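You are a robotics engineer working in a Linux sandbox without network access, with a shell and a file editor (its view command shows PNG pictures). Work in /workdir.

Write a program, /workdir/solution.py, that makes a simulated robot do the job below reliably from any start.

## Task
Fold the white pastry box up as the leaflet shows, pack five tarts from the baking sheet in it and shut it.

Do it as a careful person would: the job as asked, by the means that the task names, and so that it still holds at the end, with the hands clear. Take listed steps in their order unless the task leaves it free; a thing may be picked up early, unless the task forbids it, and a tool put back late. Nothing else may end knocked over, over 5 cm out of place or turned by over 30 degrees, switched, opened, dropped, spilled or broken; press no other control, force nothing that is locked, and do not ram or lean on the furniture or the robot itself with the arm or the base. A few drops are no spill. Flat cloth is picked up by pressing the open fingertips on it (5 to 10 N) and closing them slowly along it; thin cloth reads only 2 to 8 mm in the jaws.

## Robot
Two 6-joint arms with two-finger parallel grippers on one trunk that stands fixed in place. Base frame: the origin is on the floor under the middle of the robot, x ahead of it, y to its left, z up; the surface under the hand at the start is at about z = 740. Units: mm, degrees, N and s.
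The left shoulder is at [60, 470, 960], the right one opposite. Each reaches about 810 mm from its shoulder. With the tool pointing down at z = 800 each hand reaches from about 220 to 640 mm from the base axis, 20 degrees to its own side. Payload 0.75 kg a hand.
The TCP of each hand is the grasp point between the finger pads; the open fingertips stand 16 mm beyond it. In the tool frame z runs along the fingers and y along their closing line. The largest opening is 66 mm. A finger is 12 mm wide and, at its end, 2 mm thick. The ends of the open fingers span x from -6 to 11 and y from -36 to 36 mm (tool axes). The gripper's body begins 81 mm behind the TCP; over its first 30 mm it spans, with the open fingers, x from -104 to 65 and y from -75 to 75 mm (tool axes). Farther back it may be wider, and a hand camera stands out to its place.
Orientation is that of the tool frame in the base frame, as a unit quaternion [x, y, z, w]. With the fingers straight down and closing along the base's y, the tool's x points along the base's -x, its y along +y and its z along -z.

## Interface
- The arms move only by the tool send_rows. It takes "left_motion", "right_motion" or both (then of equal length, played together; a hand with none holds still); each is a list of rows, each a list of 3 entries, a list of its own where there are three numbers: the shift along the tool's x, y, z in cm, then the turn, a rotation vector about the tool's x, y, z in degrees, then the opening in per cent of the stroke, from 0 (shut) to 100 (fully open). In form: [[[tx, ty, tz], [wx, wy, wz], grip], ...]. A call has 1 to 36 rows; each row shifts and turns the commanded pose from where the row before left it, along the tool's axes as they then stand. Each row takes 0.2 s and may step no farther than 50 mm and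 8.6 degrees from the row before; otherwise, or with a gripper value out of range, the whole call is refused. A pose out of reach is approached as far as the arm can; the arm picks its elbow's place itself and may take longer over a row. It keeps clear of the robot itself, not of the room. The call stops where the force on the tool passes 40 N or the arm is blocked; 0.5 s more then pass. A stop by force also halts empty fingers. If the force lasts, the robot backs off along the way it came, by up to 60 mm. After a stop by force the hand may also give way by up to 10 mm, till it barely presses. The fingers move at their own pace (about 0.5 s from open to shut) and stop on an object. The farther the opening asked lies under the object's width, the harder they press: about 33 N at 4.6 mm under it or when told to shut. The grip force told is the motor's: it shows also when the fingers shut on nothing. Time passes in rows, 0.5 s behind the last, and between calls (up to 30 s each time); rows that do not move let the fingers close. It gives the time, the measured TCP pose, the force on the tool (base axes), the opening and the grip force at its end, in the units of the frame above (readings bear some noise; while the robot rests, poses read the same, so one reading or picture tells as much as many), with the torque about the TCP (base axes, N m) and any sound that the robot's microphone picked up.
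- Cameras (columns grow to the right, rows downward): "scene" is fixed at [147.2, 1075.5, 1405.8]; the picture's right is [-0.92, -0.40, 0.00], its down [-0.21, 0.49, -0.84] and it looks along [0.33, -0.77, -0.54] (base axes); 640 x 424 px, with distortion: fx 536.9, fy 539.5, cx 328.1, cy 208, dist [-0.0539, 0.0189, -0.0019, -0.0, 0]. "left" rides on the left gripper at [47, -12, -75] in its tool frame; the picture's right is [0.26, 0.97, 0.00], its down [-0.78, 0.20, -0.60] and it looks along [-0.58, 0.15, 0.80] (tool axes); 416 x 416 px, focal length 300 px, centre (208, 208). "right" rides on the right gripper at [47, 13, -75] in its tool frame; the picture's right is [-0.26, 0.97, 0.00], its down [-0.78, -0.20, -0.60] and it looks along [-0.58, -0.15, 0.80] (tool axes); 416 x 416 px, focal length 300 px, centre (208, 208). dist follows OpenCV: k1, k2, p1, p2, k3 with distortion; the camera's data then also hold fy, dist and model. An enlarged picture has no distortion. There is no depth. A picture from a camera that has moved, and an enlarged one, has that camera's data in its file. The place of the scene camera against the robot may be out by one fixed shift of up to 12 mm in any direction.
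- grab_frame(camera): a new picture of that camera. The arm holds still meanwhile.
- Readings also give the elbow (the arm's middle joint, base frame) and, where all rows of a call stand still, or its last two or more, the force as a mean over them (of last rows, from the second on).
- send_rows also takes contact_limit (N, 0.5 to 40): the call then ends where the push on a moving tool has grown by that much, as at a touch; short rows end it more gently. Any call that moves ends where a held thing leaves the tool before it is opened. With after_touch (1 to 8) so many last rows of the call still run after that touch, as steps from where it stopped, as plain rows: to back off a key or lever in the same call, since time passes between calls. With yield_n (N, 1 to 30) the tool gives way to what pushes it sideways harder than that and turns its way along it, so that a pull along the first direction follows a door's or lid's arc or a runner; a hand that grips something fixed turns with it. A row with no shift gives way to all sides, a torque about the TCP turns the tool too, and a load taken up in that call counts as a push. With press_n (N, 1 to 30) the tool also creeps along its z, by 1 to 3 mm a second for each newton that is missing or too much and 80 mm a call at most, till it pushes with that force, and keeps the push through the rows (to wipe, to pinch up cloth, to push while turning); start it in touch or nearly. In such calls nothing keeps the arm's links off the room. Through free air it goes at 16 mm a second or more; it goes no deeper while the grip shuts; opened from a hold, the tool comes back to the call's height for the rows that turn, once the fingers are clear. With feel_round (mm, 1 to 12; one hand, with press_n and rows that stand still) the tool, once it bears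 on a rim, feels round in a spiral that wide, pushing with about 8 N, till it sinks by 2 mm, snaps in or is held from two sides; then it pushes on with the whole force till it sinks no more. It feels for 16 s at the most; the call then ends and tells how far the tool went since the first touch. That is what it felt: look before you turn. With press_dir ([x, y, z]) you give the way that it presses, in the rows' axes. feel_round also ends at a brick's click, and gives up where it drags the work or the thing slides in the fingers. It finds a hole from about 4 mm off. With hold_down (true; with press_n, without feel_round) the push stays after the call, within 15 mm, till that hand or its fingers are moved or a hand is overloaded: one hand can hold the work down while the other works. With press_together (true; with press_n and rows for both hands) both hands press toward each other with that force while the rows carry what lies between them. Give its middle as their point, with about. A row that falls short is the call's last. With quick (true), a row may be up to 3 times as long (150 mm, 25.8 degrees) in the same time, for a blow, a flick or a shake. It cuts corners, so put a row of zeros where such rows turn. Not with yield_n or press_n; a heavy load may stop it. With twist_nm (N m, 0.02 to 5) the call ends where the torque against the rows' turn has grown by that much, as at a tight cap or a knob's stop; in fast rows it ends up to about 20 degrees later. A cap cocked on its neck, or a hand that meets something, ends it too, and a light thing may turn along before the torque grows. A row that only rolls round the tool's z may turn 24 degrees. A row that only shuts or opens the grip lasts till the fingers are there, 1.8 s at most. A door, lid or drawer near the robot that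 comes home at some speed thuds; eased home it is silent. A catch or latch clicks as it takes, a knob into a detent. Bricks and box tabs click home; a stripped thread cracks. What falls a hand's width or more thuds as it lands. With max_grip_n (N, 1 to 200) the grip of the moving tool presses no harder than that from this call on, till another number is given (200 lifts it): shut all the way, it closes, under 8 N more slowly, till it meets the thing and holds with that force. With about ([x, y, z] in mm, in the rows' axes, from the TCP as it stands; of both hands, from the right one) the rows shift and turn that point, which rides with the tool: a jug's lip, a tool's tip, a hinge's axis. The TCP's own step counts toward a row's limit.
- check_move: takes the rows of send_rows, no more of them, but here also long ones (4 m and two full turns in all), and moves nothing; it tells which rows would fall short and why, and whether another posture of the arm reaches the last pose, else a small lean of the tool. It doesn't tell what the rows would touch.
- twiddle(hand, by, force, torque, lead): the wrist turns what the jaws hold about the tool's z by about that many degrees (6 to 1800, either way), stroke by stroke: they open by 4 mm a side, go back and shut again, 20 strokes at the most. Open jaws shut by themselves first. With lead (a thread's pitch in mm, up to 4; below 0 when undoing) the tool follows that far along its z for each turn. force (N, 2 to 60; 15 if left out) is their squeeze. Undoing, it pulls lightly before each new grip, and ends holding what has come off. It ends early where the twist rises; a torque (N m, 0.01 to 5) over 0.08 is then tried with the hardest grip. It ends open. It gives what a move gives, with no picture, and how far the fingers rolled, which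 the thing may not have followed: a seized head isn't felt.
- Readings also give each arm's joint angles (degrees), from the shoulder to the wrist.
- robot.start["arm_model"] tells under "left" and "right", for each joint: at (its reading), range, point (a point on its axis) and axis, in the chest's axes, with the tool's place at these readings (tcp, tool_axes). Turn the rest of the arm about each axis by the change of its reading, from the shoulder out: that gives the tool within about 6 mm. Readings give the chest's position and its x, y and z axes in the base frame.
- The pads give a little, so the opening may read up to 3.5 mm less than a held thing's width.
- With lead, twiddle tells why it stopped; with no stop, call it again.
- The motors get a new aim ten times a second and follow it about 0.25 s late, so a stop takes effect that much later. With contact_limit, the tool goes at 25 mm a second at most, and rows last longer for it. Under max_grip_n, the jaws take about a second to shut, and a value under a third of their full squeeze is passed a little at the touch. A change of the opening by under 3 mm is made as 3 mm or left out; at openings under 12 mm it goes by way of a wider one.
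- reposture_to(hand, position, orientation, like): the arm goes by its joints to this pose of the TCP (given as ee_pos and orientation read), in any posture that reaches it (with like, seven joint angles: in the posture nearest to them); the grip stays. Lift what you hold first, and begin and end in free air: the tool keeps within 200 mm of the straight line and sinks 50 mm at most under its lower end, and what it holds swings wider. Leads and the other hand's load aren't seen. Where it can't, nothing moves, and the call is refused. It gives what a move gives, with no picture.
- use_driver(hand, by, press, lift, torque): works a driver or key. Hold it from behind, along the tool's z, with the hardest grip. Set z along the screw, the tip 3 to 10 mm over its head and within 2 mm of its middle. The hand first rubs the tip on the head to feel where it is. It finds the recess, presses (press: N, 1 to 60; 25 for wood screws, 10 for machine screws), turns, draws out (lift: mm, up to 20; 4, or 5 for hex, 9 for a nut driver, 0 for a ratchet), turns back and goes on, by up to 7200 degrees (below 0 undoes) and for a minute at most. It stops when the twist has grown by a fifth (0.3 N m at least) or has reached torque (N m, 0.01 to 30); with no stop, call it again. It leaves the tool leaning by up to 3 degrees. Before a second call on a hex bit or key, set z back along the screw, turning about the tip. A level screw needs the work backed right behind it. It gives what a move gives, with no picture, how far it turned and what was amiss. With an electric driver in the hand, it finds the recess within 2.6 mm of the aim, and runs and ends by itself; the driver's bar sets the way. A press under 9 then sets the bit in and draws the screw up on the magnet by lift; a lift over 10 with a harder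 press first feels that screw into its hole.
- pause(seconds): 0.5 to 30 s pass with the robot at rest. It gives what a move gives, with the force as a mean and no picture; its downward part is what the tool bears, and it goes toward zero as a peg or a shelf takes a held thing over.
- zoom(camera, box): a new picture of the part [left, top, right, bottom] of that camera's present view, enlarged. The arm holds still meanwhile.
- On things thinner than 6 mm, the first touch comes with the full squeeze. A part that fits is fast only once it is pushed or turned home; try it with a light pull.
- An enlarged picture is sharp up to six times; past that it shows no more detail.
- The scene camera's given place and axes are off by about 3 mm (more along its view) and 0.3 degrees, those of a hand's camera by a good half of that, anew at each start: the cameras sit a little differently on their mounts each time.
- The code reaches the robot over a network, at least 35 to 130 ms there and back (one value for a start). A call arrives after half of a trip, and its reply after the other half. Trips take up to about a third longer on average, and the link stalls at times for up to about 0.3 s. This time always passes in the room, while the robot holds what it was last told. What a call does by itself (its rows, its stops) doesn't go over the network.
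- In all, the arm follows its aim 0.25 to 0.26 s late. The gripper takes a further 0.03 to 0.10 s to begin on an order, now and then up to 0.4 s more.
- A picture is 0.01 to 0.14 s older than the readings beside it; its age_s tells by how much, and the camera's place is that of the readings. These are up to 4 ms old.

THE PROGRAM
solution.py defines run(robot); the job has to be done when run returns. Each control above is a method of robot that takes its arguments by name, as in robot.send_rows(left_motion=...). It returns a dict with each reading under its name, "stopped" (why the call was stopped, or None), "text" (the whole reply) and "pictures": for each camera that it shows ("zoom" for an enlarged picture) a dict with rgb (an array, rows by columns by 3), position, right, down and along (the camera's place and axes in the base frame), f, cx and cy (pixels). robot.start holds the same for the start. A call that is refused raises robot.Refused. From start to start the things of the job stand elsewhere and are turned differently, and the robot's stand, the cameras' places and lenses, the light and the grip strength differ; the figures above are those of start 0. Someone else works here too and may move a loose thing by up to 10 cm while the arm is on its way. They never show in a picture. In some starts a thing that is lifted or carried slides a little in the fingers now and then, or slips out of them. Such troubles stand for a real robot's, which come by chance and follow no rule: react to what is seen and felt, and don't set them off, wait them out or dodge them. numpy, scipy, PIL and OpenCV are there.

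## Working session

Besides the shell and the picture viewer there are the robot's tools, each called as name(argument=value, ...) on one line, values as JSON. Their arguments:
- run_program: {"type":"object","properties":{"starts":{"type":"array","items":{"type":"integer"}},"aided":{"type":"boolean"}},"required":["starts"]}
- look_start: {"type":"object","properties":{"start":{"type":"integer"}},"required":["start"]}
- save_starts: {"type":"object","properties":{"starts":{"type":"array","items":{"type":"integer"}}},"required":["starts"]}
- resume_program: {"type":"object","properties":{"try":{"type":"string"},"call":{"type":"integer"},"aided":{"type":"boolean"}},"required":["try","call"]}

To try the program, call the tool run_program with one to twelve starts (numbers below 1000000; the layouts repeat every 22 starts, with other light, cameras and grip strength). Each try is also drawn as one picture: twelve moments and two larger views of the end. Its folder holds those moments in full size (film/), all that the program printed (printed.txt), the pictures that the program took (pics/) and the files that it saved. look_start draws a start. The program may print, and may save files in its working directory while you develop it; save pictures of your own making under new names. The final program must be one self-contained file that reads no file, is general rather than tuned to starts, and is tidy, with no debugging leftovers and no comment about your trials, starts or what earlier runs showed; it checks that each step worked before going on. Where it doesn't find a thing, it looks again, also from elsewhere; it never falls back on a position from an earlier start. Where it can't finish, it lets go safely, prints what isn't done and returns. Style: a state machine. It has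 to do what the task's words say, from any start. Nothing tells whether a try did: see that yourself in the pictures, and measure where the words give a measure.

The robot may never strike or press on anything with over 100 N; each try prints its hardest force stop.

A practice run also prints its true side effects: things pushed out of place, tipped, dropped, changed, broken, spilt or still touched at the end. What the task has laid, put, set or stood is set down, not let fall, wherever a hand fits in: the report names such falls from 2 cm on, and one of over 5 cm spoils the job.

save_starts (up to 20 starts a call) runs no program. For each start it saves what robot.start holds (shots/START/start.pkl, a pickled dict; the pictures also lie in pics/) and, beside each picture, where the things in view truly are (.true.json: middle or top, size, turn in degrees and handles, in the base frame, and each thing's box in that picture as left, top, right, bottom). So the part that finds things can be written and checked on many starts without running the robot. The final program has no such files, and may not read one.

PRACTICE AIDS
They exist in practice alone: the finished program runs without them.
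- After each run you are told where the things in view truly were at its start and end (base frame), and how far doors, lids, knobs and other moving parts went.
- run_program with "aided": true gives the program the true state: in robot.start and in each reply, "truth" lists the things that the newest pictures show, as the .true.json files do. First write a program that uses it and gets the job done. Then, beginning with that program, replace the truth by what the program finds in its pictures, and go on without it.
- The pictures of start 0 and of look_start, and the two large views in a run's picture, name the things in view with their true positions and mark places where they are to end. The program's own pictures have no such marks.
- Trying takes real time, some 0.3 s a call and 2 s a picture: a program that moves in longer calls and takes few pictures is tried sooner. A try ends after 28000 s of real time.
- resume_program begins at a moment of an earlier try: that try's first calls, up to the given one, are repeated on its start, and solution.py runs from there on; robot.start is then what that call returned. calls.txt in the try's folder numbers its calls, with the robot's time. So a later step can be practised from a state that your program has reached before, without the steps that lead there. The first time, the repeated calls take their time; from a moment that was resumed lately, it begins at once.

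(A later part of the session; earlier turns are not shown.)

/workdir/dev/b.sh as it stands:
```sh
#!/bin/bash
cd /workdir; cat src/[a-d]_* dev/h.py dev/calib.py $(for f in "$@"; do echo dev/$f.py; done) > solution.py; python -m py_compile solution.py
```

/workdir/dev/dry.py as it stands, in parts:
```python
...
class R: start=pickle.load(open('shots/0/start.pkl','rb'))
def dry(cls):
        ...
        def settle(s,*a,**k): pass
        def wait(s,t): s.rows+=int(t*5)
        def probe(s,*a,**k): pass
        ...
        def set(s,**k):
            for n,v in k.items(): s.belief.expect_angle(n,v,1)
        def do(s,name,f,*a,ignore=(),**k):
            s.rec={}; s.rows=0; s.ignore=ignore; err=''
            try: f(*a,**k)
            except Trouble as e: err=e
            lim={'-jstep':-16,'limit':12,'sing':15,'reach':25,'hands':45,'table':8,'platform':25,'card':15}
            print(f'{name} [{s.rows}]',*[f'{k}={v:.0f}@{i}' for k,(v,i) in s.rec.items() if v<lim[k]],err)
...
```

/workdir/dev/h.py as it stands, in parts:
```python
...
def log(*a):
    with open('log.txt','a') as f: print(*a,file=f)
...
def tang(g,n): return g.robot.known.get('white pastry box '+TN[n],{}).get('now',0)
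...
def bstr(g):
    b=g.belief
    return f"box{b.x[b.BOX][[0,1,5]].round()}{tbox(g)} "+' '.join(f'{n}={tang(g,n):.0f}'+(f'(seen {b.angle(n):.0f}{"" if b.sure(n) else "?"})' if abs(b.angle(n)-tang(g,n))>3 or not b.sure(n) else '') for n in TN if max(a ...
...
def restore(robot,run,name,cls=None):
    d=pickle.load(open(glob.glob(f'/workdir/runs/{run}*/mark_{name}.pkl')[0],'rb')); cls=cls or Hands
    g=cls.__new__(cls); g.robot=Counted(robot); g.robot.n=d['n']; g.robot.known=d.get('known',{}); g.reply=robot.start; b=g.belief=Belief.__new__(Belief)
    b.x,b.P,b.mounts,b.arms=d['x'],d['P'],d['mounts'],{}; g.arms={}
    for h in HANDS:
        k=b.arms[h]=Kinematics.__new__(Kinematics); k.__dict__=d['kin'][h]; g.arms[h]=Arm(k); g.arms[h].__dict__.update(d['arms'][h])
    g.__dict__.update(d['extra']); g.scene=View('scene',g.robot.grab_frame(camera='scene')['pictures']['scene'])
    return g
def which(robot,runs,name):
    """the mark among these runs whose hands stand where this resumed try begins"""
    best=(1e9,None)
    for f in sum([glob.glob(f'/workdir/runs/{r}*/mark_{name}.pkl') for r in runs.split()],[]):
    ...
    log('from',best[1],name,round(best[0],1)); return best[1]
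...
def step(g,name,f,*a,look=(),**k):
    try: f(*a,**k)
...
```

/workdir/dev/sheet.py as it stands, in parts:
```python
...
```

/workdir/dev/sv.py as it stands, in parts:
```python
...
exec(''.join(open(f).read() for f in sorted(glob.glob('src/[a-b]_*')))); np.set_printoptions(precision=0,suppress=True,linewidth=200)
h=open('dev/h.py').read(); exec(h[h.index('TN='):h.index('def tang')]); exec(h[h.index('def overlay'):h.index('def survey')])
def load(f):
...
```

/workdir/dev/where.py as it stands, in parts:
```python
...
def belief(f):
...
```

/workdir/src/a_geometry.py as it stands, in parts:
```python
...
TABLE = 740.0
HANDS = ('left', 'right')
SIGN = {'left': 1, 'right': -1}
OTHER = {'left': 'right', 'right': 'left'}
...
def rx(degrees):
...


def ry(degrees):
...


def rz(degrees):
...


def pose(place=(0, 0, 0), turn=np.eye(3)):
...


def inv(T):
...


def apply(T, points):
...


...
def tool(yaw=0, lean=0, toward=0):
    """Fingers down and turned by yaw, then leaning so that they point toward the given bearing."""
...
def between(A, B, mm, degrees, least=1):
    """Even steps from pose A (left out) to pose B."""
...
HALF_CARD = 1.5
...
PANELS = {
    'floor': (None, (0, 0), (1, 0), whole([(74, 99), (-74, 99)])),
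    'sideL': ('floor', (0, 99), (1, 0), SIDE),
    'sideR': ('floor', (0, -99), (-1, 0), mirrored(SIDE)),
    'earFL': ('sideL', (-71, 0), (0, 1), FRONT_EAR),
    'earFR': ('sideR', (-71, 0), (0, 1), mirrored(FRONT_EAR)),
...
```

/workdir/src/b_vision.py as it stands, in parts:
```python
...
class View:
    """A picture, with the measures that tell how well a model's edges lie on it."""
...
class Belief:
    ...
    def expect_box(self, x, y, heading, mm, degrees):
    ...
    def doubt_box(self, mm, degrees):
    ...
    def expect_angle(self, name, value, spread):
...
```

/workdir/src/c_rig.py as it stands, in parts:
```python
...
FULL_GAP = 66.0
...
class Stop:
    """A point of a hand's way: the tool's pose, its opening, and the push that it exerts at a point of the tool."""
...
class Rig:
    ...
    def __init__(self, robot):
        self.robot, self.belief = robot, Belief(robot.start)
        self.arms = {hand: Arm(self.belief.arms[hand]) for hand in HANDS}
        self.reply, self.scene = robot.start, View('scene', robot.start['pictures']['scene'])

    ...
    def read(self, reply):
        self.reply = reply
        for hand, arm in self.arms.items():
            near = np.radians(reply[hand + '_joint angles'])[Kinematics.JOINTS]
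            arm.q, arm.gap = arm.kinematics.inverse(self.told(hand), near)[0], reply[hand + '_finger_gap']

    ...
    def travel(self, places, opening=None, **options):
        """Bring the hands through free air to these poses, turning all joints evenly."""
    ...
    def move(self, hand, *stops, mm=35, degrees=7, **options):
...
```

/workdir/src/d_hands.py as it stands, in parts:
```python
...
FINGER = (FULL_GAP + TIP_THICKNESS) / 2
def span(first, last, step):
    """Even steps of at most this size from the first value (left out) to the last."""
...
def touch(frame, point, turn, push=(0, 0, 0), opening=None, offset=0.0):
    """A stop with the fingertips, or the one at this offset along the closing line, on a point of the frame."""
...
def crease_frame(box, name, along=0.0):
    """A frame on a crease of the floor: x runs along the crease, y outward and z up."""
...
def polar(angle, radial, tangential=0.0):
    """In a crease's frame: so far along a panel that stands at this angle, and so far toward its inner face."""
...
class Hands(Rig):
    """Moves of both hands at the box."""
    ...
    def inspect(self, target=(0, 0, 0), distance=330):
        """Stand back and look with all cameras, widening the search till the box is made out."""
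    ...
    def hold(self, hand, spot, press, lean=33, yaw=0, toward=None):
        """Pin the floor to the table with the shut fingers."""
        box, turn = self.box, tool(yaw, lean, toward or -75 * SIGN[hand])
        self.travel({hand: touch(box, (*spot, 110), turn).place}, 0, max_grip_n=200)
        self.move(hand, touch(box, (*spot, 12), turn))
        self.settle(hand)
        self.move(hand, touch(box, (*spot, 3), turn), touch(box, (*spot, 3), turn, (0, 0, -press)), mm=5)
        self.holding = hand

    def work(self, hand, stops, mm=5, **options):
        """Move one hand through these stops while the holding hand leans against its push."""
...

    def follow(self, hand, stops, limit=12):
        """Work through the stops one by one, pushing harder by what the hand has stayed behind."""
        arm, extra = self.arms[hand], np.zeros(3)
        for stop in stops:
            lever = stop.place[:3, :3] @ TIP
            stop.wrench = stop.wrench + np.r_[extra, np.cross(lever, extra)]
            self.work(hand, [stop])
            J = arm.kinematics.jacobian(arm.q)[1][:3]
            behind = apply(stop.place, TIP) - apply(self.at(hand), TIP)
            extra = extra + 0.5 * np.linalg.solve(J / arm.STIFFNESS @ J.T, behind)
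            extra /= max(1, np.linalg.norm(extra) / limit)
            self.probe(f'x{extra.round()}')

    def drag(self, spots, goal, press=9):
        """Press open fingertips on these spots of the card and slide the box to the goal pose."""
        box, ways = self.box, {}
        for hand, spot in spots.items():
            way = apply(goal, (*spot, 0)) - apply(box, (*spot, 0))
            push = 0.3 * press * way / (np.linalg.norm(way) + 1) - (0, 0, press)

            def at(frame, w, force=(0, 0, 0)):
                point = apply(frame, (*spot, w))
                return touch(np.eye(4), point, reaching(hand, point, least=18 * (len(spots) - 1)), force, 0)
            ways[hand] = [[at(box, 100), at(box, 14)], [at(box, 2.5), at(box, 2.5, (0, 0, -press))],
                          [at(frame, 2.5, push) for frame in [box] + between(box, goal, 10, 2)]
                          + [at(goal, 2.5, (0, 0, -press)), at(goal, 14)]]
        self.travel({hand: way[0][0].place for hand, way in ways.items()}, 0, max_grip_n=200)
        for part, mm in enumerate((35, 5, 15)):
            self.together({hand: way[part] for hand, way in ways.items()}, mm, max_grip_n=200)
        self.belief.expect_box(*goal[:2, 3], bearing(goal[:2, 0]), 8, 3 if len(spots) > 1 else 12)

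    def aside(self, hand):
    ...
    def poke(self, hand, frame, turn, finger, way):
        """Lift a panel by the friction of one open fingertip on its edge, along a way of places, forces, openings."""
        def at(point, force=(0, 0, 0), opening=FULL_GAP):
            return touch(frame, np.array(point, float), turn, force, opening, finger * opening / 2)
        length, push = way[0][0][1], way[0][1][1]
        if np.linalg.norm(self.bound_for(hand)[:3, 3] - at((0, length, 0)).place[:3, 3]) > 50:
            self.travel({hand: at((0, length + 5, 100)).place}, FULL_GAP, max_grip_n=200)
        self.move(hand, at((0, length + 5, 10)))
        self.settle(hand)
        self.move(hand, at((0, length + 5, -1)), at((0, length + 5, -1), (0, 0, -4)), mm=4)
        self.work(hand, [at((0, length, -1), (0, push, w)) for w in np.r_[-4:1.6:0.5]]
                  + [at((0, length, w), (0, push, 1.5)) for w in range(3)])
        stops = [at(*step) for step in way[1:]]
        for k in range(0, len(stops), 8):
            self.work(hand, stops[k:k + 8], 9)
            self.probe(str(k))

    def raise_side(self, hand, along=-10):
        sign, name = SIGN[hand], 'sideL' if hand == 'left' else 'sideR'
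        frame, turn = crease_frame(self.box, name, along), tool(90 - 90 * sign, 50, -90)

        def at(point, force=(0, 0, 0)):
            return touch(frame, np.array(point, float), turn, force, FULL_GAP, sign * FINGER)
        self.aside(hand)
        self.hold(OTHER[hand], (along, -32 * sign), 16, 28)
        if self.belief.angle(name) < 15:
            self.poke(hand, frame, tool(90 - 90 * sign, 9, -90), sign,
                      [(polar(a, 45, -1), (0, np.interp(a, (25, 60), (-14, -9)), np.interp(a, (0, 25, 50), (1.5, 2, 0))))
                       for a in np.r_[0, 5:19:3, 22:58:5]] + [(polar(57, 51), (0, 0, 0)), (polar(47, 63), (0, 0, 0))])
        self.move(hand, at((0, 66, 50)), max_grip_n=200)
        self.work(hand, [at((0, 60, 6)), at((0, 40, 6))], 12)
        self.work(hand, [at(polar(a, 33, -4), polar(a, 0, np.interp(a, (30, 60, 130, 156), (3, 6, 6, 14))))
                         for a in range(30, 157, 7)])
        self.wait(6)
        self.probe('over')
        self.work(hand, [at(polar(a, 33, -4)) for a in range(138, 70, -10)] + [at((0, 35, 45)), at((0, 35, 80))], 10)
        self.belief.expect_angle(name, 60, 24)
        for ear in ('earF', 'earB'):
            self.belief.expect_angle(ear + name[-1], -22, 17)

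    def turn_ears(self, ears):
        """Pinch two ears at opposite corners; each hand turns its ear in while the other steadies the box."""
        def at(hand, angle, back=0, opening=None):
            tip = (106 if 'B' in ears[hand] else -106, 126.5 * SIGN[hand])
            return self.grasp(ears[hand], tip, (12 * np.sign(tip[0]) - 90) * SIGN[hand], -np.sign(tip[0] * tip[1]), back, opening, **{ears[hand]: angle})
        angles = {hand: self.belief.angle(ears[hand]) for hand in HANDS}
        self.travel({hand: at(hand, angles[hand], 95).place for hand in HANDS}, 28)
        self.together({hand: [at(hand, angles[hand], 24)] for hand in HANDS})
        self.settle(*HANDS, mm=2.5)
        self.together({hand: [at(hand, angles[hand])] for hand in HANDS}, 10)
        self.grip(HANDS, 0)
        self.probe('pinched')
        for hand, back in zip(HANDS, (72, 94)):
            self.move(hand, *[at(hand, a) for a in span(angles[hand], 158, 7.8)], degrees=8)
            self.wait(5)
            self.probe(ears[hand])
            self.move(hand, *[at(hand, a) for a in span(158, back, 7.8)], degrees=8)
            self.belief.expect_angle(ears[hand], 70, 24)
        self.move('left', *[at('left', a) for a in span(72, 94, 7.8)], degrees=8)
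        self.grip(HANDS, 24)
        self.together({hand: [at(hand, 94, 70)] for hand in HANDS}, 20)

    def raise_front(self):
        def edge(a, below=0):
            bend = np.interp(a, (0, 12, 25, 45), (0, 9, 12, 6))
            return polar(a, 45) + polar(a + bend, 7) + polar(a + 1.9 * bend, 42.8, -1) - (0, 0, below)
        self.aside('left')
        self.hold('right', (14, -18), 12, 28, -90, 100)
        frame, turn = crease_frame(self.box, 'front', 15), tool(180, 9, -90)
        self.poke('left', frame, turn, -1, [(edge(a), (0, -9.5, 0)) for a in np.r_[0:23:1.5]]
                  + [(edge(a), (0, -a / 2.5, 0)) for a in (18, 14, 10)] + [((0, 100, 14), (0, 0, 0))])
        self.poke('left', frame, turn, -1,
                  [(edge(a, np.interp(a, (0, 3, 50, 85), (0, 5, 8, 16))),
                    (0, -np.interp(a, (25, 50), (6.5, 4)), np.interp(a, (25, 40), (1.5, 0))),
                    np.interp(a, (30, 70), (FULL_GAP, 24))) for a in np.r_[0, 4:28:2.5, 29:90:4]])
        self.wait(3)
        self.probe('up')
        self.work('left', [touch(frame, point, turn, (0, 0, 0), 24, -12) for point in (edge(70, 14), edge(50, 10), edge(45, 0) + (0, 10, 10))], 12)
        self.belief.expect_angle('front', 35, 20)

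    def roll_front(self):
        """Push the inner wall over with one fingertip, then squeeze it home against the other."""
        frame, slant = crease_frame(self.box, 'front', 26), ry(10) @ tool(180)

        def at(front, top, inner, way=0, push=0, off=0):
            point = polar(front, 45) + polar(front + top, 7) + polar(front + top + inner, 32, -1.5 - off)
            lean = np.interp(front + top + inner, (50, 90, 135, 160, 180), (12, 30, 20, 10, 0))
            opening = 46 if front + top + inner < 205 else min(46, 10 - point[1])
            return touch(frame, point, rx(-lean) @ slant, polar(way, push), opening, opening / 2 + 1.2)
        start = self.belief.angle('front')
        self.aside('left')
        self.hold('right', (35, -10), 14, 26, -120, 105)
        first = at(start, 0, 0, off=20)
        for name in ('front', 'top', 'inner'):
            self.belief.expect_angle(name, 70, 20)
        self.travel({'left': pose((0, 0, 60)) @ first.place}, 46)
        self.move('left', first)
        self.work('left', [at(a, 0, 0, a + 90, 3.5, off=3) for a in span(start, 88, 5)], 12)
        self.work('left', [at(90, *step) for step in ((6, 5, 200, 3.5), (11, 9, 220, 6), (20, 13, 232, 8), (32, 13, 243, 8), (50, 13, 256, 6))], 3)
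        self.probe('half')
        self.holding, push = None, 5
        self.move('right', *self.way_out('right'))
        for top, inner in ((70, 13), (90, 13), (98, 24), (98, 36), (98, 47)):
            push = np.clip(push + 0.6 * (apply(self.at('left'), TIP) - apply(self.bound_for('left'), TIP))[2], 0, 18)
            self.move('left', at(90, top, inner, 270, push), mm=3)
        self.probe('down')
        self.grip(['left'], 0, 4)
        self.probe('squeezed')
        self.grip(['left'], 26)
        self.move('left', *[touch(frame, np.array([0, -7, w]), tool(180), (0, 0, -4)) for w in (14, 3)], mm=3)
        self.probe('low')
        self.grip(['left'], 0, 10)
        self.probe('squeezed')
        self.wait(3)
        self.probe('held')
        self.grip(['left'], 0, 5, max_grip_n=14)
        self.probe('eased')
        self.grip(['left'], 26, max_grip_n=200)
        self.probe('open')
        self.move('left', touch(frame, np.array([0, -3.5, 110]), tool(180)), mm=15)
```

resume_program(try="047_start15", call=238, aided=true)

```text
start 15: the program ran to its end; ended at 426 s after 44 calls; force stops 0; side effects: tart sheet was pushed out of place; picture: runs/052_start15/film.png
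truly, at the start (base frame, mm): white pastry box middle [338.0, 277.0, 741.0], turned -87.0 degrees; tart middle [497.0, -5.0, 753.0], turned 136.0 degrees; white pastry box inside top [339.0, 277.0, 743.0], turned -87.0 degrees; tart middle [357.0, -37.0, 753.0], turned -104.0 degrees; tart middle [387.0, -121.0, 753.0], turned -64.0 degrees; tart middle [412.0, 21.0, 753.0], turned 176.0 degrees; tart middle [442.0, -63.0, 753.0], turned -144.0 degrees; baking sheet middle [413.0, -35.0, 744.0], turned 136.0 degrees; white pastry box right side middle [345.0, 156.0, 741.0], turned to 0.0 degrees (shut 90.0, open 0.0); white pastry box back wall middle [434.0, 283.0, 741.0], turned to -0.0 degrees (shut 90.0, open 0.0); white pastry box front wall middle [241.0, 272.0, 741.0], turned to -0.0 degrees (shut 90.0, open 0.0); white pastry box right back ear middle [441.0, 162.0, 741.0], turned to 0.0 degrees (shut 90.0, open 0.0); white pastry box right front ear middle [246.0, 150.0, 741.0], turned to -0.0 degrees (shut 90.0, open 0.0); white pastry box wall top middle [215.0, 270.0, 741.0], turned to -0.0 degrees (shut 90.0, open 0.0); white pastry box inner wall middle [190.0, 269.0, 741.0], turned to 0.0 degrees (shut 90.0, open 0.0); white pastry box left side middle [330.0, 399.0, 741.0], turned to 0.0 degrees (shut 90.0, open 0.0)
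truly, at the end (base frame, mm): white pastry box middle [406.0, 99.0, 742.0], turned -89.0 degrees; tart middle [480.0, -332.0, 753.0], turned 137.0 degrees; white pastry box inside top [408.0, 99.0, 743.0], turned -89.0 degrees; tart middle [340.0, -365.0, 753.0], turned -103.0 degrees; tart middle [372.0, -449.0, 753.0], turned -63.0 degrees; tart middle [394.0, -307.0, 753.0], turned 177.0 degrees; tart middle [426.0, -391.0, 753.0], turned -143.0 degrees; white pastry box inner wall middle [329.0, 97.0, 787.0], turned to 62.7 degrees (shut 90.0, open 0.0); white pastry box wall top middle [306.0, 97.0, 781.0], turned to 55.0 degrees (shut 90.0, open 0.0); white pastry box right front ear middle [336.0, 27.0, 764.0], turned to 88.0 degrees (shut 90.0, open 0.0); white pastry box front wall middle [318.0, 97.0, 759.0], turned to 52.4 degrees (shut 90.0, open 0.0); white pastry box right side middle [409.0, 0.0, 764.0], turned to 90.1 degrees (shut 90.0, open 0.0); white pastry box left front ear middle [333.0, 168.0, 764.0], turned to 88.3 degrees (shut 90.0, open 0.0); white pastry box right back ear middle [480.0, 28.0, 764.0], turned to 87.2 degrees (shut 90.0, open 0.0); white pastry box left side middle [404.0, 199.0, 764.0], turned to 89.2 degrees (shut 90.0, open 0.0); baking sheet middle [397.0, -362.0, 744.0], turned 137.0 degrees
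truly, parts that move: white pastry box right side turns from 90 (shut) to 0 (open) degrees: 0 at the start, 0 to 90.2 on the way, 90.1 at the end; white pastry box back wall turns from 90 (shut) to 0 (open) degrees: -0 at the start, -0.2 to 0.4 on the way, 0.4 at the end; white pastry box front wall turns from 90 (shut) to 0 (open) degrees: -0 at the start, -0 to 90.6 on the way, 52.4 at the end; white pastry box right back ear turns from 90 (shut) to 0 (open) degrees: 0 at the start, 0 to 87.7 on the way, 87.2 at the end; white pastry box right front ear turns from 90 (shut) to 0 (open) degrees: -0 at the start, -0 to 90.1 on the way, 88 at the end; white pastry box wall top turns from 90 (shut) to 0 (open) degrees: -0 at the start, -0 to 98.4 on the way, 55 at the end; white pastry box inner wall turns from 90 (shut) to 0 (open) degrees: 0 at the start, 0 to 109.2 on the way, 62.7 at the end; white pastry box left side turns from 90 (shut) to 0 (open) degrees: 0 at the start, 0 to 90.1 on the way, 89.2 at the end
```

```bash
cd /workdir; cat runs/052*/log.txt | sed 's/ r:lag.*//' | cut -c1-190 | head -24; python dev/sheet.py 052 snap 3 420 3 4 5 6 7 8
```

```text
from 047_start15 poked 2.0
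  1 half [425,11,2] sideL=88 sideR=90 earFL=90 earFR=90 earBL=88 earBR=88 front=91 top=52 inner=13 l:lag[-1.  -3.   2.8] F[-5.  8.  6.] g46
  2 down [417,10,2] top=98 inner=36 l:lag[-1.3 -1.6  0. ] F[ 2. -1.  8.] g36
  3 squeezed [422,10,2] inner=62 l:lag[ 1.1 -1.1  0.6] F[-1.  2. 11.] g19
  4 low [418,9,2] l:lag[ 2.7  0.9 -1.9] F[-6.  7. 10.] g26
  5 squeezed [424,8,2] top=71 inner=109 l:lag[ 4.4  2.2 -0.6] F[-6.  7.  8.] g9
  6 held [424,7,2] l:lag[ 4.3  2.4 -0.6] F[-5.  6.  9.] g9
  7 eased [424,7,2] l:lag[ 4.2  2.5 -0.5] F[-5.  5.  9.] g9
  8 open [419,9,2] front=88 inner=90 l:lag[2.3 0.8 1.8] F[-2.  2.  4.] g24
   >> 279 ['heard: thud']
   survey 9: 0 of 3 fit
   survey 10: 0 of 3 fit
MARK rolled call 282 t=426 box[410.  98.   2.][406,99,1] sideL=89 sideR=90 earFL=88 earFR=88 earBL=87 earBR=87 front=52(seen 70?) top=55(seen 70?) inner=63(seen 70?)
```

View /workdir/dev/v.png

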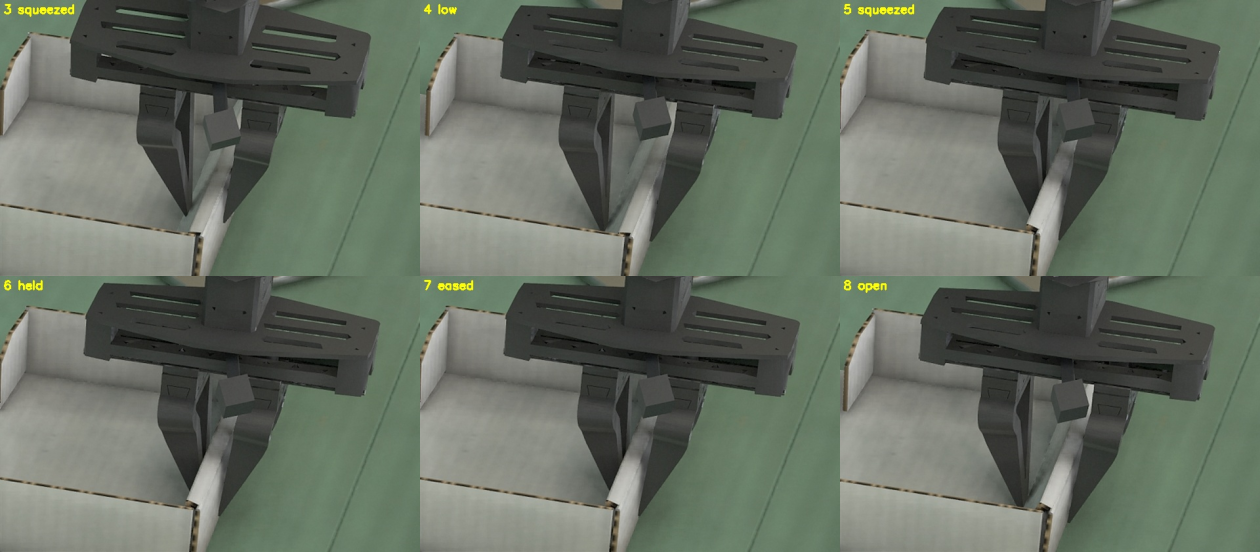

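```bash
cd /workdir; python - <<'E'
s=open('src/d_hands.py').read()
i=s.index("        self.probe('down')")
s=s[:i]+'''        self.grip(['left'], 0, 4)
        for w, grip, push, lean in ((8, 12, 24, 0), (8, 200, 27, 0), (8, 14, 14, -14), (8, 200, 16, -14), (5, 8, 20, 0)):
            self.grip(['left'], 26, max_grip_n=200)
            self.move('left', touch(frame, np.array([0, -7, w]), tool(180)), mm=3)
            self.settle('left', mm=1)
            self.grip(['left'], 0, 6)
            self.probe(f'squeezed {self.reply["left_grip_force"]}')
            self.grip(['left'], 0, 3, max_grip_n=grip)
            try:
                self.move('left', touch(frame, np.array([0, -7, w - 3]), rx(-lean) @ tool(180), (0, 0, -push)), degrees=3)
            except Trouble as e:
                log(e)
            self.wait(1.5)
            self.probe(f'pushed {w, grip, push, lean} {self.reply["left_grip_force"]}')
            self.move('left', touch(frame, np.array([0, -7, w]), tool(180)), degrees=3)
            self.grip(['left'], 26, max_grip_n=200)
            self.probe('open')
            if tang(self, 'top') + tang(self, 'inner') > 172:
                break
        self.move('left', touch(frame, np.array([0, -3.5, 110]), tool(180)), mm=15)
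'''
open('src/d_hands.py','w').write(s)
E
dev/b.sh e25
```

```text
(no output)
```

resume_program(try="047_start15", call=238, aided=true)

```text
start 15: the program ran to its end; ended at 428 s after 41 calls; force stops 0; side effects: tart sheet was pushed out of place; picture: runs/053_start15/film.png
truly, at the start (base frame, mm): white pastry box middle [338.0, 277.0, 741.0], turned -87.0 degrees; tart middle [497.0, -5.0, 753.0], turned 136.0 degrees; white pastry box inside top [339.0, 277.0, 743.0], turned -87.0 degrees; tart middle [357.0, -37.0, 753.0], turned -104.0 degrees; tart middle [387.0, -121.0, 753.0], turned -64.0 degrees; tart middle [412.0, 21.0, 753.0], turned 176.0 degrees; tart middle [442.0, -63.0, 753.0], turned -144.0 degrees; baking sheet middle [413.0, -35.0, 744.0], turned 136.0 degrees; white pastry box right side middle [345.0, 156.0, 741.0], turned to 0.0 degrees (shut 90.0, open 0.0); white pastry box back wall middle [434.0, 283.0, 741.0], turned to -0.0 degrees (shut 90.0, open 0.0); white pastry box front wall middle [241.0, 272.0, 741.0], turned to -0.0 degrees (shut 90.0, open 0.0); white pastry box right back ear middle [441.0, 162.0, 741.0], turned to 0.0 degrees (shut 90.0, open 0.0); white pastry box right front ear middle [246.0, 150.0, 741.0], turned to -0.0 degrees (shut 90.0, open 0.0); white pastry box wall top middle [215.0, 270.0, 741.0], turned to -0.0 degrees (shut 90.0, open 0.0); white pastry box inner wall middle [190.0, 269.0, 741.0], turned to 0.0 degrees (shut 90.0, open 0.0); white pastry box left side middle [330.0, 399.0, 741.0], turned to 0.0 degrees (shut 90.0, open 0.0)
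truly, at the end (base frame, mm): white pastry box middle [429.0, 10.0, 742.0], turned -88.0 degrees; tart middle [480.0, -332.0, 753.0], turned 137.0 degrees; white pastry box inside top [431.0, 10.0, 743.0], turned -88.0 degrees; tart middle [340.0, -365.0, 753.0], turned -103.0 degrees; tart middle [372.0, -449.0, 753.0], turned -63.0 degrees; tart middle [394.0, -307.0, 753.0], turned 177.0 degrees; tart middle [426.0, -391.0, 753.0], turned -143.0 degrees; white pastry box right side middle [433.0, -89.0, 764.0], turned to 90.1 degrees (shut 90.0, open 0.0); white pastry box wall top middle [358.0, 7.0, 787.0], turned to 81.4 degrees (shut 90.0, open 0.0); white pastry box left front ear middle [355.0, 77.0, 764.0], turned to 89.6 degrees (shut 90.0, open 0.0); white pastry box front wall middle [355.0, 7.0, 764.0], turned to 89.4 degrees (shut 90.0, open 0.0); white pastry box inner wall middle [362.0, 7.0, 765.0], turned to 97.6 degrees (shut 90.0, open 0.0); white pastry box right back ear middle [503.0, -61.0, 764.0], turned to 87.2 degrees (shut 90.0, open 0.0); white pastry box left side middle [425.0, 109.0, 764.0], turned to 89.5 degrees (shut 90.0, open 0.0); white pastry box back wall middle [526.0, 13.0, 742.0], turned to 0.0 degrees (shut 90.0, open 0.0); white pastry box left back ear middle [498.0, 86.0, 764.0], turned to 87.4 degrees (shut 90.0, open 0.0)
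truly, parts that move: white pastry box right side turns from 90 (shut) to 0 (open) degrees: 0 at the start, 0 to 90.2 on the way, 90.1 at the end; white pastry box back wall turns from 90 (shut) to 0 (open) degrees: -0 at the start, -0 to 0.1 on the way, 0 at the end; white pastry box front wall turns from 90 (shut) to 0 (open) degrees: -0 at the start, -0 to 90.6 on the way, 89.4 at the end; white pastry box right back ear turns from 90 (shut) to 0 (open) degrees: 0 at the start, 0 to 87.7 on the way, 87.2 at the end; white pastry box right front ear turns from 90 (shut) to 0 (open) degrees: -0 at the start, -0 to 90.1 on the way, 89.6 at the end; white pastry box wall top turns from 90 (shut) to 0 (open) degrees: -0 at the start, -0 to 98.4 on the way, 81.4 at the end; white pastry box inner wall turns from 90 (shut) to 0 (open) degrees: 0 at the start, 0 to 109.6 on the way, 97.6 at the end; white pastry box left side turns from 90 (shut) to 0 (open) degrees: 0 at the start, 0 to 90.1 on the way, 89.5 at the end
```

```bash
cd /workdir; cat runs/053*/log.txt | sed 's/ r:lag.*//' | cut -c1-190 | head -30
```

```text
from 047_start15 poked 2.0
  1 half [425,11,2] sideL=88 sideR=90 earFL=90 earFR=90 earBL=88 earBR=88 front=91 top=52 inner=13 l:lag[-0.5 -3.4  2.3] F[-6.  8.  6.] g46
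  2 squeezed 29.5 [427,8,2] top=71 inner=109 l:lag[ 1.6 -0.   1.3] F[-7.  8.  7.] g8
   >> 266 ['heard: click, click']
  3 pushed (8, 12, 24, 0) 12.4 [427,8,2] top=82 inner=99 l:lag[ 1.5 -1.4  4.5] F[ 2. -5. 30.] g9
  4 open [429,10,2] l:lag[-0.8 -2.6  2.3] F[ 2. -2. -5.] g26
MARK rolled call 279 t=428 box[433.   9.   2.][429,10,2] sideL=90 sideR=90 earFL=90 earFR=90 earBL=87 earBR=87 front=89 top=81(seen 70?) inner=98(seen 70?)
```

```bash
cd /workdir
python - <<'E'
s=open('src/d_hands.py').read()
i=s.index("        self.grip(['left'], 0, 4)\n        for w, grip")
s=s[:i]+'''        self.grip(['left'], 0, 4)
        for _ in range(3):
            self.grip(['left'], 26, max_grip_n=200)
            self.move('left', touch(frame, np.array([0, -7, 8]), tool(180)), mm=3)
            self.settle('left', mm=1)
            self.grip(['left'], 0, 6)
            self.grip(['left'], 0, 3, max_grip_n=12)
            self.move('left', touch(frame, np.array([0, -7, 5]), tool(180), (0, 0, -24)))
            self.wait(1)
            self.move('left', touch(frame, np.array([0, -7, 8]), tool(180)))
            if 'click' in self.heard:
                break
        self.grip(['left'], 26, max_grip_n=200)
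        self.move('left', touch(frame, np.array([0, -3.5, 70]), tool(180)), mm=15)
        if 'click' in self.heard:
            for name, angle in (('front', 90), ('top', 84), ('inner', 96)):
                self.belief.expect_angle(name, angle, 2)

    def seat_front(self):
        def at(w, push=0):
            return touch(self.box, np.array([-69, 0, w]), tool(30), (0, 0, -push), 0)
        self.travel({'right': at(110).place}, 0)
        self.move('right', at(56))
        self.settle('right')
        self.move('right', at(46), at(46, 20), mm=5)
        self.wait(3)
        self.probe('seated')
        self.move('right', at(46), at(110))

    def carry(self, x, y, heading):
        """Take the tray by its right wall and slide it to this place."""
        box, goal = self.box, pose((x, y, TABLE + HALF_CARD), rz(heading))

        def at(frame, w, opening=None):
            return touch(frame, np.array([0, -99, w]), tool(0), opening=opening)
        self.travel({'right': at(box, 110).place}, 30, max_grip_n=200)
        self.move('right', at(box, 55))
        self.settle('right')
        self.move('right', at(box, 27), mm=10)
        self.grip(['right'], 0, 2)
        self.move('right', *[at(frame, 27) for frame in between(box, goal, 14, 4)])
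        self.settle('right')
        self.grip(['right'], 30)
        self.move('right', at(goal, 110))
        self.belief.expect_box(x, y, heading, 5, 3)

    def pinch_front(self):
        def at(w):
            return touch(self.box, np.array([-70.5, 0, w]), tool(-90))
        self.travel({'right': at(110).place}, 34, max_grip_n=200)
        self.move('right', at(56))
        self.settle('right')
        self.move('right', at(18), mm=10)
        self.grip(['right'], 0, 2)
        return at(18).place

    def raise_lid(self, reach, last):
        """Tip the tray to get a finger under the lid's end, then swing lid and back wall up about the floor's crease."""
        frame = crease_frame(self.box, 'back')

        def at(point, force=(0, 0, 0)):
            return touch(frame, np.array(point, float), tool(0, 50, -90), force, FULL_GAP, FINGER)
        self.travel({'left': at((0, reach + 70, 90)).place}, FULL_GAP, max_grip_n=200)
        self.move('left', at((0, reach + 50, 9)))
        grasp = self.pinch_front()
        edge = self.box @ pose((-75.5, 0, -1.5))
        self.move('right', edge @ pose(turn=ry(-7)) @ inv(edge) @ grasp, degrees=2)
        self.probe('tipped')
        self.move('left', at((0, reach - 18, 9)), mm=15)
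        self.move('right', Stop(grasp, push=(0, 0, -7)), degrees=2)
        self.holding = 'right'
        self.probe('scooped')
        for part in np.array_split(span(3, last, 4), 4):
            self.work('left', [at(polar(a, reach - 18, -2), polar(a, 0, 1.5)) for a in part], 20)
            self.probe(f'{part[-1]:.0f}')
        self.wait(5)
        self.work('left', [at(polar(a, reach - 18, -2)) for a in span(last, 40, 6)] + [at(polar(40, reach + 40))], 25)
        self.holding = None
        self.move('right', grasp)
        self.grip(['right'], 34)
        self.belief.expect_angle('back', 50, 10)
        self.belief.expect_angle('lid', 15, 12)
'''
i=s.index("    def raise_side("); j=s.index("    def turn_ears(")
s=s[:i]+'''    def fold_over(self, hand, name, along, length, last, pin):
        """Lift a flat panel by its edge, then get under it and push it over to the last angle."""
        sign, frame = SIGN[hand], crease_frame(self.box, name, along)
        radius = length - 11

        def at(point, force=(0, 0, 0)):
            return touch(frame, np.array(point, float), tool(90 - 90 * sign, 50, -90), force, FULL_GAP, sign * FINGER)
        self.aside(hand)
        self.hold(OTHER[hand], apply(inv(self.box) @ frame, (0, -pin, 0))[:2], 16, 28)
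        if self.belief.angle(name) < 15:
            self.poke(hand, frame, tool(90 - 90 * sign, 9, -90), sign,
                      [(polar(a, length, -1), (0, np.interp(a, (25, 60), (-14, -9)), np.interp(a, (0, 25, 50), (1.5, 2, 0))))
                       for a in np.r_[0, 5:19:3, 22:58:5]] + [(polar(57, length + 6), (0, 0, 0)), (polar(47, length + 18), (0, 0, 0))])
        self.move(hand, at((0, length + 21, 50)), max_grip_n=200)
        self.work(hand, [at((0, length + 15, 5)), at((0, length - 5, 5))], 12)
        self.probe('under')
        self.work(hand, [at(polar(a, radius, -4), polar(a, 0, np.interp(a, (30, 60, 130, 156), (3, 6, 6, 14))))
                         for a in span(23, last, 7)])
        self.wait(6 if last > 120 else 0.5)
        self.probe('over')
        back = 0.5 * last
        self.work(hand, [at(polar(a, radius, -4)) for a in span(last - 8, back, 10)]
                  + [at(polar(back, radius, -4) + (0, 28, w)) for w in (12, 47)], 10)
        self.belief.expect_angle(name, 0.45 * last, 24)

    def raise_side(self, hand):
        name = 'sideL' if hand == 'left' else 'sideR'
        self.fold_over(hand, name, -10, 45, 156, 131)
        for ear in ('earF', 'earB'):
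            self.belief.expect_angle(ear + name[-1], -22, 17)

'''+s[j:]
i=s.index("    def follow("); j=s.index("    def drag(")
s=s[:i]+s[j:]
s=s.replace("        start = self.belief.angle('front')\n","        start, self.heard = self.belief.angle('front'), ''\n").replace("        self.probe('half')\n","")
s=s.replace("""        for k in range(0, len(stops), 8):
            self.work(hand, stops[k:k + 8], 9)
            self.probe(str(k))
""","""        self.work(hand, stops, 9)
        self.probe('poked')
""")
open('src/d_hands.py','w').write(s)
s=open('src/c_rig.py').read()
s=s.replace("        self.reply = reply\n","        self.reply = reply\n        self.heard += ''.join(line for line in reply['text'].splitlines() if line.startswith('heard'))\n")
s=s.replace("self.reply, self.scene = robot.start, View(","self.reply, self.heard, self.scene = robot.start, '', View(")
open('src/c_rig.py','w').write(s)
s=open('dev/h.py').read()
s=s.replace("g.reply=robot.start; b=","g.reply=robot.start; g.heard=''; b=")
open('dev/h.py','w').write(s)
E
cat > dev/d1.py <<'E'
exec(open('dev/dry.py').read())
g=dry(Hands); g.belief.expect_box(429,10,0,1,1); g.inspect()
g.set(sideL=90,sideR=90,earFL=90,earFR=90,earBL=90,earBR=90,front=90,top=90,inner=90)
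T=('floor','front','top','inner','sideR','earFR')
g.do('seat',g.seat_front,ignore=T)
g.do('carry',g.carry,275,10,0,ignore=T); g.do('look',g.inspect,(130,0,0))
for h in HANDS:
    n='wing'+h[0].upper(); g.do(n,g.fold_over,h,n,185,36.7,163,120,ignore=(n,'lid')); g.set(**{n:95}); g.do('look',g.inspect,(130,0,0))
g.do('carry',g.carry,370,-115,90,ignore=PANELS); g.do('look',g.inspect,(130,0,0))
g.do('flap',g.fold_over,'left','flap',0,37.2,88,85,ignore=('flap','lid')); g.set(flap=48); g.do('look',g.inspect,(130,0,0))
g.do('raise',g.raise_lid,183,115,ignore=T+('lid','flap')); g.set(back=53,lid=18); g.do('look',g.inspect,(60,0,60))
E
python dev/d1.py
```

```text
seat [46] hands=1@10b[-82 -7 357]l[ -94 -15 -141]r[ 15  26 -225] 
carry [27] hands=1@1b[-70 14 311]l[-87  8 -96]r[  5  36 -185] 
look [18] hands=4@1b[ 13 -24 229]l[-21 -55 -26]r[ -11  75 -103] 
wingL [169] hands=32@79b[198 -3 126]l[-11 -99 -60]r[-25 75 -81] 
look [22] 
wingR [165] hands=32@75b[198 -24 143]l[ -26 -107 -84]r[-11 75 -81] card=15@22lwingL 
look [22] 
carry [48] hands=3@14b[ -9 -24 229]l[-23 -54 -25]r[ 11  75 -103] 
look [8] 
flap [7] the right hand does not reach [377.  57. 866.]
look [9] 
raise [123] hands=9@78b[-34 -17 229]l[-15 -52 -3]r[ -15  36 -195] 
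look [19] 
```

```bash
cd /workdir; python - <<'E'
s=open('src/d_hands.py').read()
s=s.replace("""        box, turn = self.box, tool(yaw, lean, toward or -75 * SIGN[hand])
        self.travel({hand: touch(box, (*spot, 110), turn).place}, 0, max_grip_n=200)
        self.move(hand, touch(box, (*spot, 12), turn))
        self.settle(hand)
        self.move(hand, touch(box, (*spot, 3), turn), touch(box, (*spot, 3), turn, (0, 0, -press)), mm=5)
""","""        def at(w, push=0):
            return touch(pose(apply(self.box, (*spot, 0))), (0, 0, w), tool(yaw, lean, toward or -75 * SIGN[hand]), (0, 0, -push))
        self.travel({hand: at(110).place}, 0, max_grip_n=200)
        self.move(hand, at(12))
        self.settle(hand)
        self.move(hand, at(3), at(3, press), mm=5)
""")
s=s.replace("        self.travel({'right': at(110).place}, 0)\n","        self.aside('left')\n        self.travel({'right': at(110).place}, 0)\n")
s=s.replace("        self.travel({'right': at(box, 110).place}, 30","        self.aside('left')\n        self.travel({'right': at(box, 110).place}, 30")
s=s.replace("last, 4), 4):","last, 4), 3):")
open('src/d_hands.py','w').write(s)
E
python dev/d1.py
```

```text
seat [53] 
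carry [28] 
look [17] 
wingL [169] hands=32@79b[198 -3 126]l[-11 -99 -60]r[-25 75 -81] 
look [22] 
wingR [165] hands=32@75b[198 -24 143]l[ -26 -107 -84]r[-11 75 -81] card=15@22lwingL 
look [22] 
carry [55] 
look [9] 
flap [121] -jstep=-16@86l hands=2@77b[194  1 124]l[ 3 -64 -63]r[-11 75 -81] 
look [23] 
raise [123] hands=9@78b[-34 -17 229]l[-15 -52 -3]r[ -15  36 -195] 
look [19] 
```

```bash
cd /workdir; python - <<'E'
s=open('src/d_hands.py').read()
s=s.replace("np.array([-70.5, 0, w]), tool(-90))","np.array([-70.5, 35, w]), tool(-90))").replace("frame = crease_frame(self.box, 'back')","frame = crease_frame(self.box, 'back', -30)")
open('src/d_hands.py','w').write(s)
E
sed -i "s/37.2,88,85/37.2,88,115/; s/raise_lid,183,115/raise_lid,183,110/" dev/d1.py; python dev/d1.py | tail -4
cat > dev/e26.py <<'E'
@guarded
def run(robot):
    g=restore(robot,which(robot,'053','rolled'),'rolled')
    for name, angle in (('front', 90), ('top', 84), ('inner', 96)): g.belief.expect_angle(name, angle, 2)
    g.belief.doubt_box(5,2); g.inspect(); log(bstr(g))
    g.seat_front(); step(g,'near',g.carry,275,10,0,look=[(130,0,0)])
    Hands.probe=lambda g,t: probe(g,t,pt=(185,0,30),w=170)
    for h in HANDS:
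        n='wing'+h[0].upper(); step(g,n,g.fold_over,h,n,185,36.7,163,120,look=[(130,0,0)])
    step(g,'turned',g.carry,370,-115,90,look=[(130,0,0)])
    step(g,'flap',g.fold_over,'left','flap',0,37.2,88,115,look=[(130,0,0)])
    Hands.probe=lambda g,t: probe(g,t,pt=(100,0,80),w=260)
    step(g,'raised',g.raise_lid,183,110,look=[(60,0,60)])
E
dev/b.sh e26
```

```text
flap [121] -jstep=-16@86l hands=28@77b[161 -12 132]l[-10 -99 -66]r[-25 75 -88] 
look [23] 
raise [120] hands=27@76b[-34 -3 229]l[ 29 -57 10]r[ -36  36 -195] card=6@35rearFL 
look [19] 
```

resume_program(try="053_start15", call=279, aided=true)

```text
start 15: the program ran to its end; ended at 676 s after 166 calls; force stops 0; side effects: tart sheet was pushed out of place; picture: runs/054_start15/film.png
truly, at the start (base frame, mm): white pastry box middle [338.0, 277.0, 741.0], turned -87.0 degrees; tart middle [497.0, -5.0, 753.0], turned 136.0 degrees; white pastry box inside top [339.0, 277.0, 743.0], turned -87.0 degrees; tart middle [357.0, -37.0, 753.0], turned -104.0 degrees; tart middle [387.0, -121.0, 753.0], turned -64.0 degrees; tart middle [412.0, 21.0, 753.0], turned 176.0 degrees; tart middle [442.0, -63.0, 753.0], turned -144.0 degrees; baking sheet middle [413.0, -35.0, 744.0], turned 136.0 degrees; white pastry box right side middle [345.0, 156.0, 741.0], turned to 0.0 degrees (shut 90.0, open 0.0); white pastry box back wall middle [434.0, 283.0, 741.0], turned to -0.0 degrees (shut 90.0, open 0.0); white pastry box front wall middle [241.0, 272.0, 741.0], turned to -0.0 degrees (shut 90.0, open 0.0); white pastry box right back ear middle [441.0, 162.0, 741.0], turned to 0.0 degrees (shut 90.0, open 0.0); white pastry box right front ear middle [246.0, 150.0, 741.0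], turned to -0.0 degrees (shut 90.0, open 0.0); white pastry box wall top middle [215.0, 270.0, 741.0], turned to -0.0 degrees (shut 90.0, open 0.0); white pastry box inner wall middle [190.0, 269.0, 741.0], turned to 0.0 degrees (shut 90.0, open 0.0); white pastry box left side middle [330.0, 399.0, 741.0], turned to 0.0 degrees (shut 90.0, open 0.0)
truly, at the end (base frame, mm): white pastry box middle [345.0, -140.0, 741.0], turned 12.0 degrees; tart middle [480.0, -332.0, 753.0], turned 137.0 degrees; white pastry box inside top [344.0, -139.0, 743.0], turned 12.0 degrees; tart middle [340.0, -365.0, 753.0], turned -103.0 degrees; tart middle [372.0, -449.0, 753.0], turned -63.0 degrees; tart middle [394.0, -307.0, 753.0], turned 177.0 degrees; tart middle [426.0, -391.0, 753.0], turned -143.0 degrees; white pastry box lid flap middle [303.0, 52.0, 900.0], turned to 1.3 degrees (shut 90.0, open 0.0); white pastry box left lid wing middle [227.0, -28.0, 841.0], turned to 101.7 degrees (shut 90.0, open 0.0); white pastry box wall top middle [360.0, -210.0, 787.0], turned to 89.1 degrees (shut 90.0, open 0.0); white pastry box lid middle [314.0, 3.0, 829.0], turned to 10.0 degrees (shut 90.0, open 0.0); white pastry box front wall middle [360.0, -213.0, 764.0], turned to 89.3 degrees (shut 90.0, open 0.0); white pastry box inner wall middle [359.0, -206.0, 765.0], turned to 90.0 degrees (shut 90.0, open 0.0); white pastry box right front ear middle [428.0, -195.0, 764.0], turned to 89.6 degrees (shut 90.0, open 0.0); white pastry box left side middle [248.0, -161.0, 764.0], turned to 89.3 degrees (shut 90.0, open 0.0); white pastry box left back ear middle [257.0, -86.0, 764.0], turned to 88.2 degrees (shut 90.0, open 0.0)
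truly, parts that move: white pastry box right side turns from 90 (shut) to 0 (open) degrees: 0 at the start, 0 to 90.2 on the way, 90 at the end; white pastry box back wall turns from 90 (shut) to 0 (open) degrees: -0 at the start, -0.2 to 90.6 on the way, 44.3 at the end; white pastry box front wall turns from 90 (shut) to 0 (open) degrees: -0 at the start, -0 to 90.6 on the way, 89.3 at the end; white pastry box right back ear turns from 90 (shut) to 0 (open) degrees: 0 at the start, 0 to 90.1 on the way, 87.9 at the end; white pastry box right front ear turns from 90 (shut) to 0 (open) degrees: -0 at the start, -0 to 90.1 on the way, 89.6 at the end; white pastry box wall top turns from 90 (shut) to 0 (open) degrees: -0 at the start, -0 to 98.4 on the way, 89.1 at the end; white pastry box inner wall turns from 90 (shut) to 0 (open) degrees: 0 at the start, 0 to 109.6 on the way, 90 at the end; white pastry box left side turns from 90 (shut) to 0 (open) degrees: 0 at the start, 0 to 90.1 on the way, 89.3 at the end
```

```bash
cd /workdir; cat runs/054*/log.txt | sed 's/ r:lag.*//; s/sideL=.*earBR=[0-9]*//' | cut -c1-190 | head -40; python dev/sheet.py 054 snap 5 300
```

```text
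from 053_start15 rolled 0.6
box[433.   8.   2.][429,10,2]  front=89 top=81 inner=98
  2 seated [429,10,2]  front=90 top=89 inner=90
MARK near call 311 t=465 box[275.  10.  -0.][271,12,0]  front=89 top=90(seen 83) inner=90(seen 96)
  4 poked [274,15,-2] wingL=24 l:lag[-0.4  1.5 -3.9] F[ 11. -11.  -4.] g66
  5 under [274,15,-2] l:lag[ 1.4  0.1 -0.4] F[-6.  4.  5.] g66
  6 over [274,15,-2] wingL=172 l:lag[ 2.8 -1.3  8.9] F[-1.  4. 11.] g65
MARK wingL call 339 t=516 box[267.   5.  -3.][263,7,-3]  front=89 top=90(seen 83) inner=90(seen 96) wingL=172(seen 101)
  8 poked [264,6,-2] wingL=102 wingR=29 l:lag[ 1.2 -2.9  2.3] F[ 4. -3. 17.] g0
  9 under [264,6,-2] l:lag[ 1.2 -3.   2.4] F[ 4. -3. 18.] g0
  10 over [264,6,-2] wingR=172 l:lag[ 1.1 -2.9  2.6] F[ 5. -0. 19.] g0
MARK wingR call 367 t=567 box[258.  11.  -1.][254,13,-1]  front=89 top=89(seen 83) inner=90(seen 96) wingL=102 wingR=102
MARK turned call 385 t=592 box[ 369. -114.   90.][365,-113,90]  front=89 top=89(seen 84) inner=90(seen 96) wingL=102 wingR=102
  13 poked [363,-114,90] wingR=102 l:lag[-0.5  0.5 -1.4] F[ 8. -8. -4.] g66
  14 under [363,-114,90] l:lag[-0.8 -2.7 -0. ] F[-6.  3.  4.] g66
  15 over [363,-114,90] l:lag[ 9.9 -7.9 -6.3] F[-2.  2. -2.] g66
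MARK flap call 414 t=634 box[ 361. -129.   91.][356,-128,91]  front=89 top=89(seen 84) inner=90(seen 95) wingL=102 wingR=102
  17 tipped [356,-126,91,tilt7] l:lag[-0.1 -1.8 -0.5] F[-3.  2.  3.] g66
  18 scooped [356,-128,90] back=7 lid=6 l:lag[-0.6 -1.9 -0.3] F[-4.  4.  4.] g66
  19 39 [357,-128,90,tilt1] back=28 lid=12 l:lag[ 0.7 -1.9 -1.4] F[ 1.  0. -7.] g66
  20 74 [357,-127,90,tilt2] back=64 l:lag[-0.  -2.  -1.5] F[-7.  8. -0.] g66
  21 110 [357,-127,90,tilt1] earBL=90 earBR=90 back=91 lid=24 l:lag[-1.   0.8 -1.1] F[-9. 14. -0.] g66
   survey 22: 2 of 3 fit
MARK raised call 445 t=676 box[ 349. -141.  102.][345,-140,102]  front=89 top=89(seen 84) inner=90(seen 95) back=44 lid=10 wingL=102 wingR=102
```

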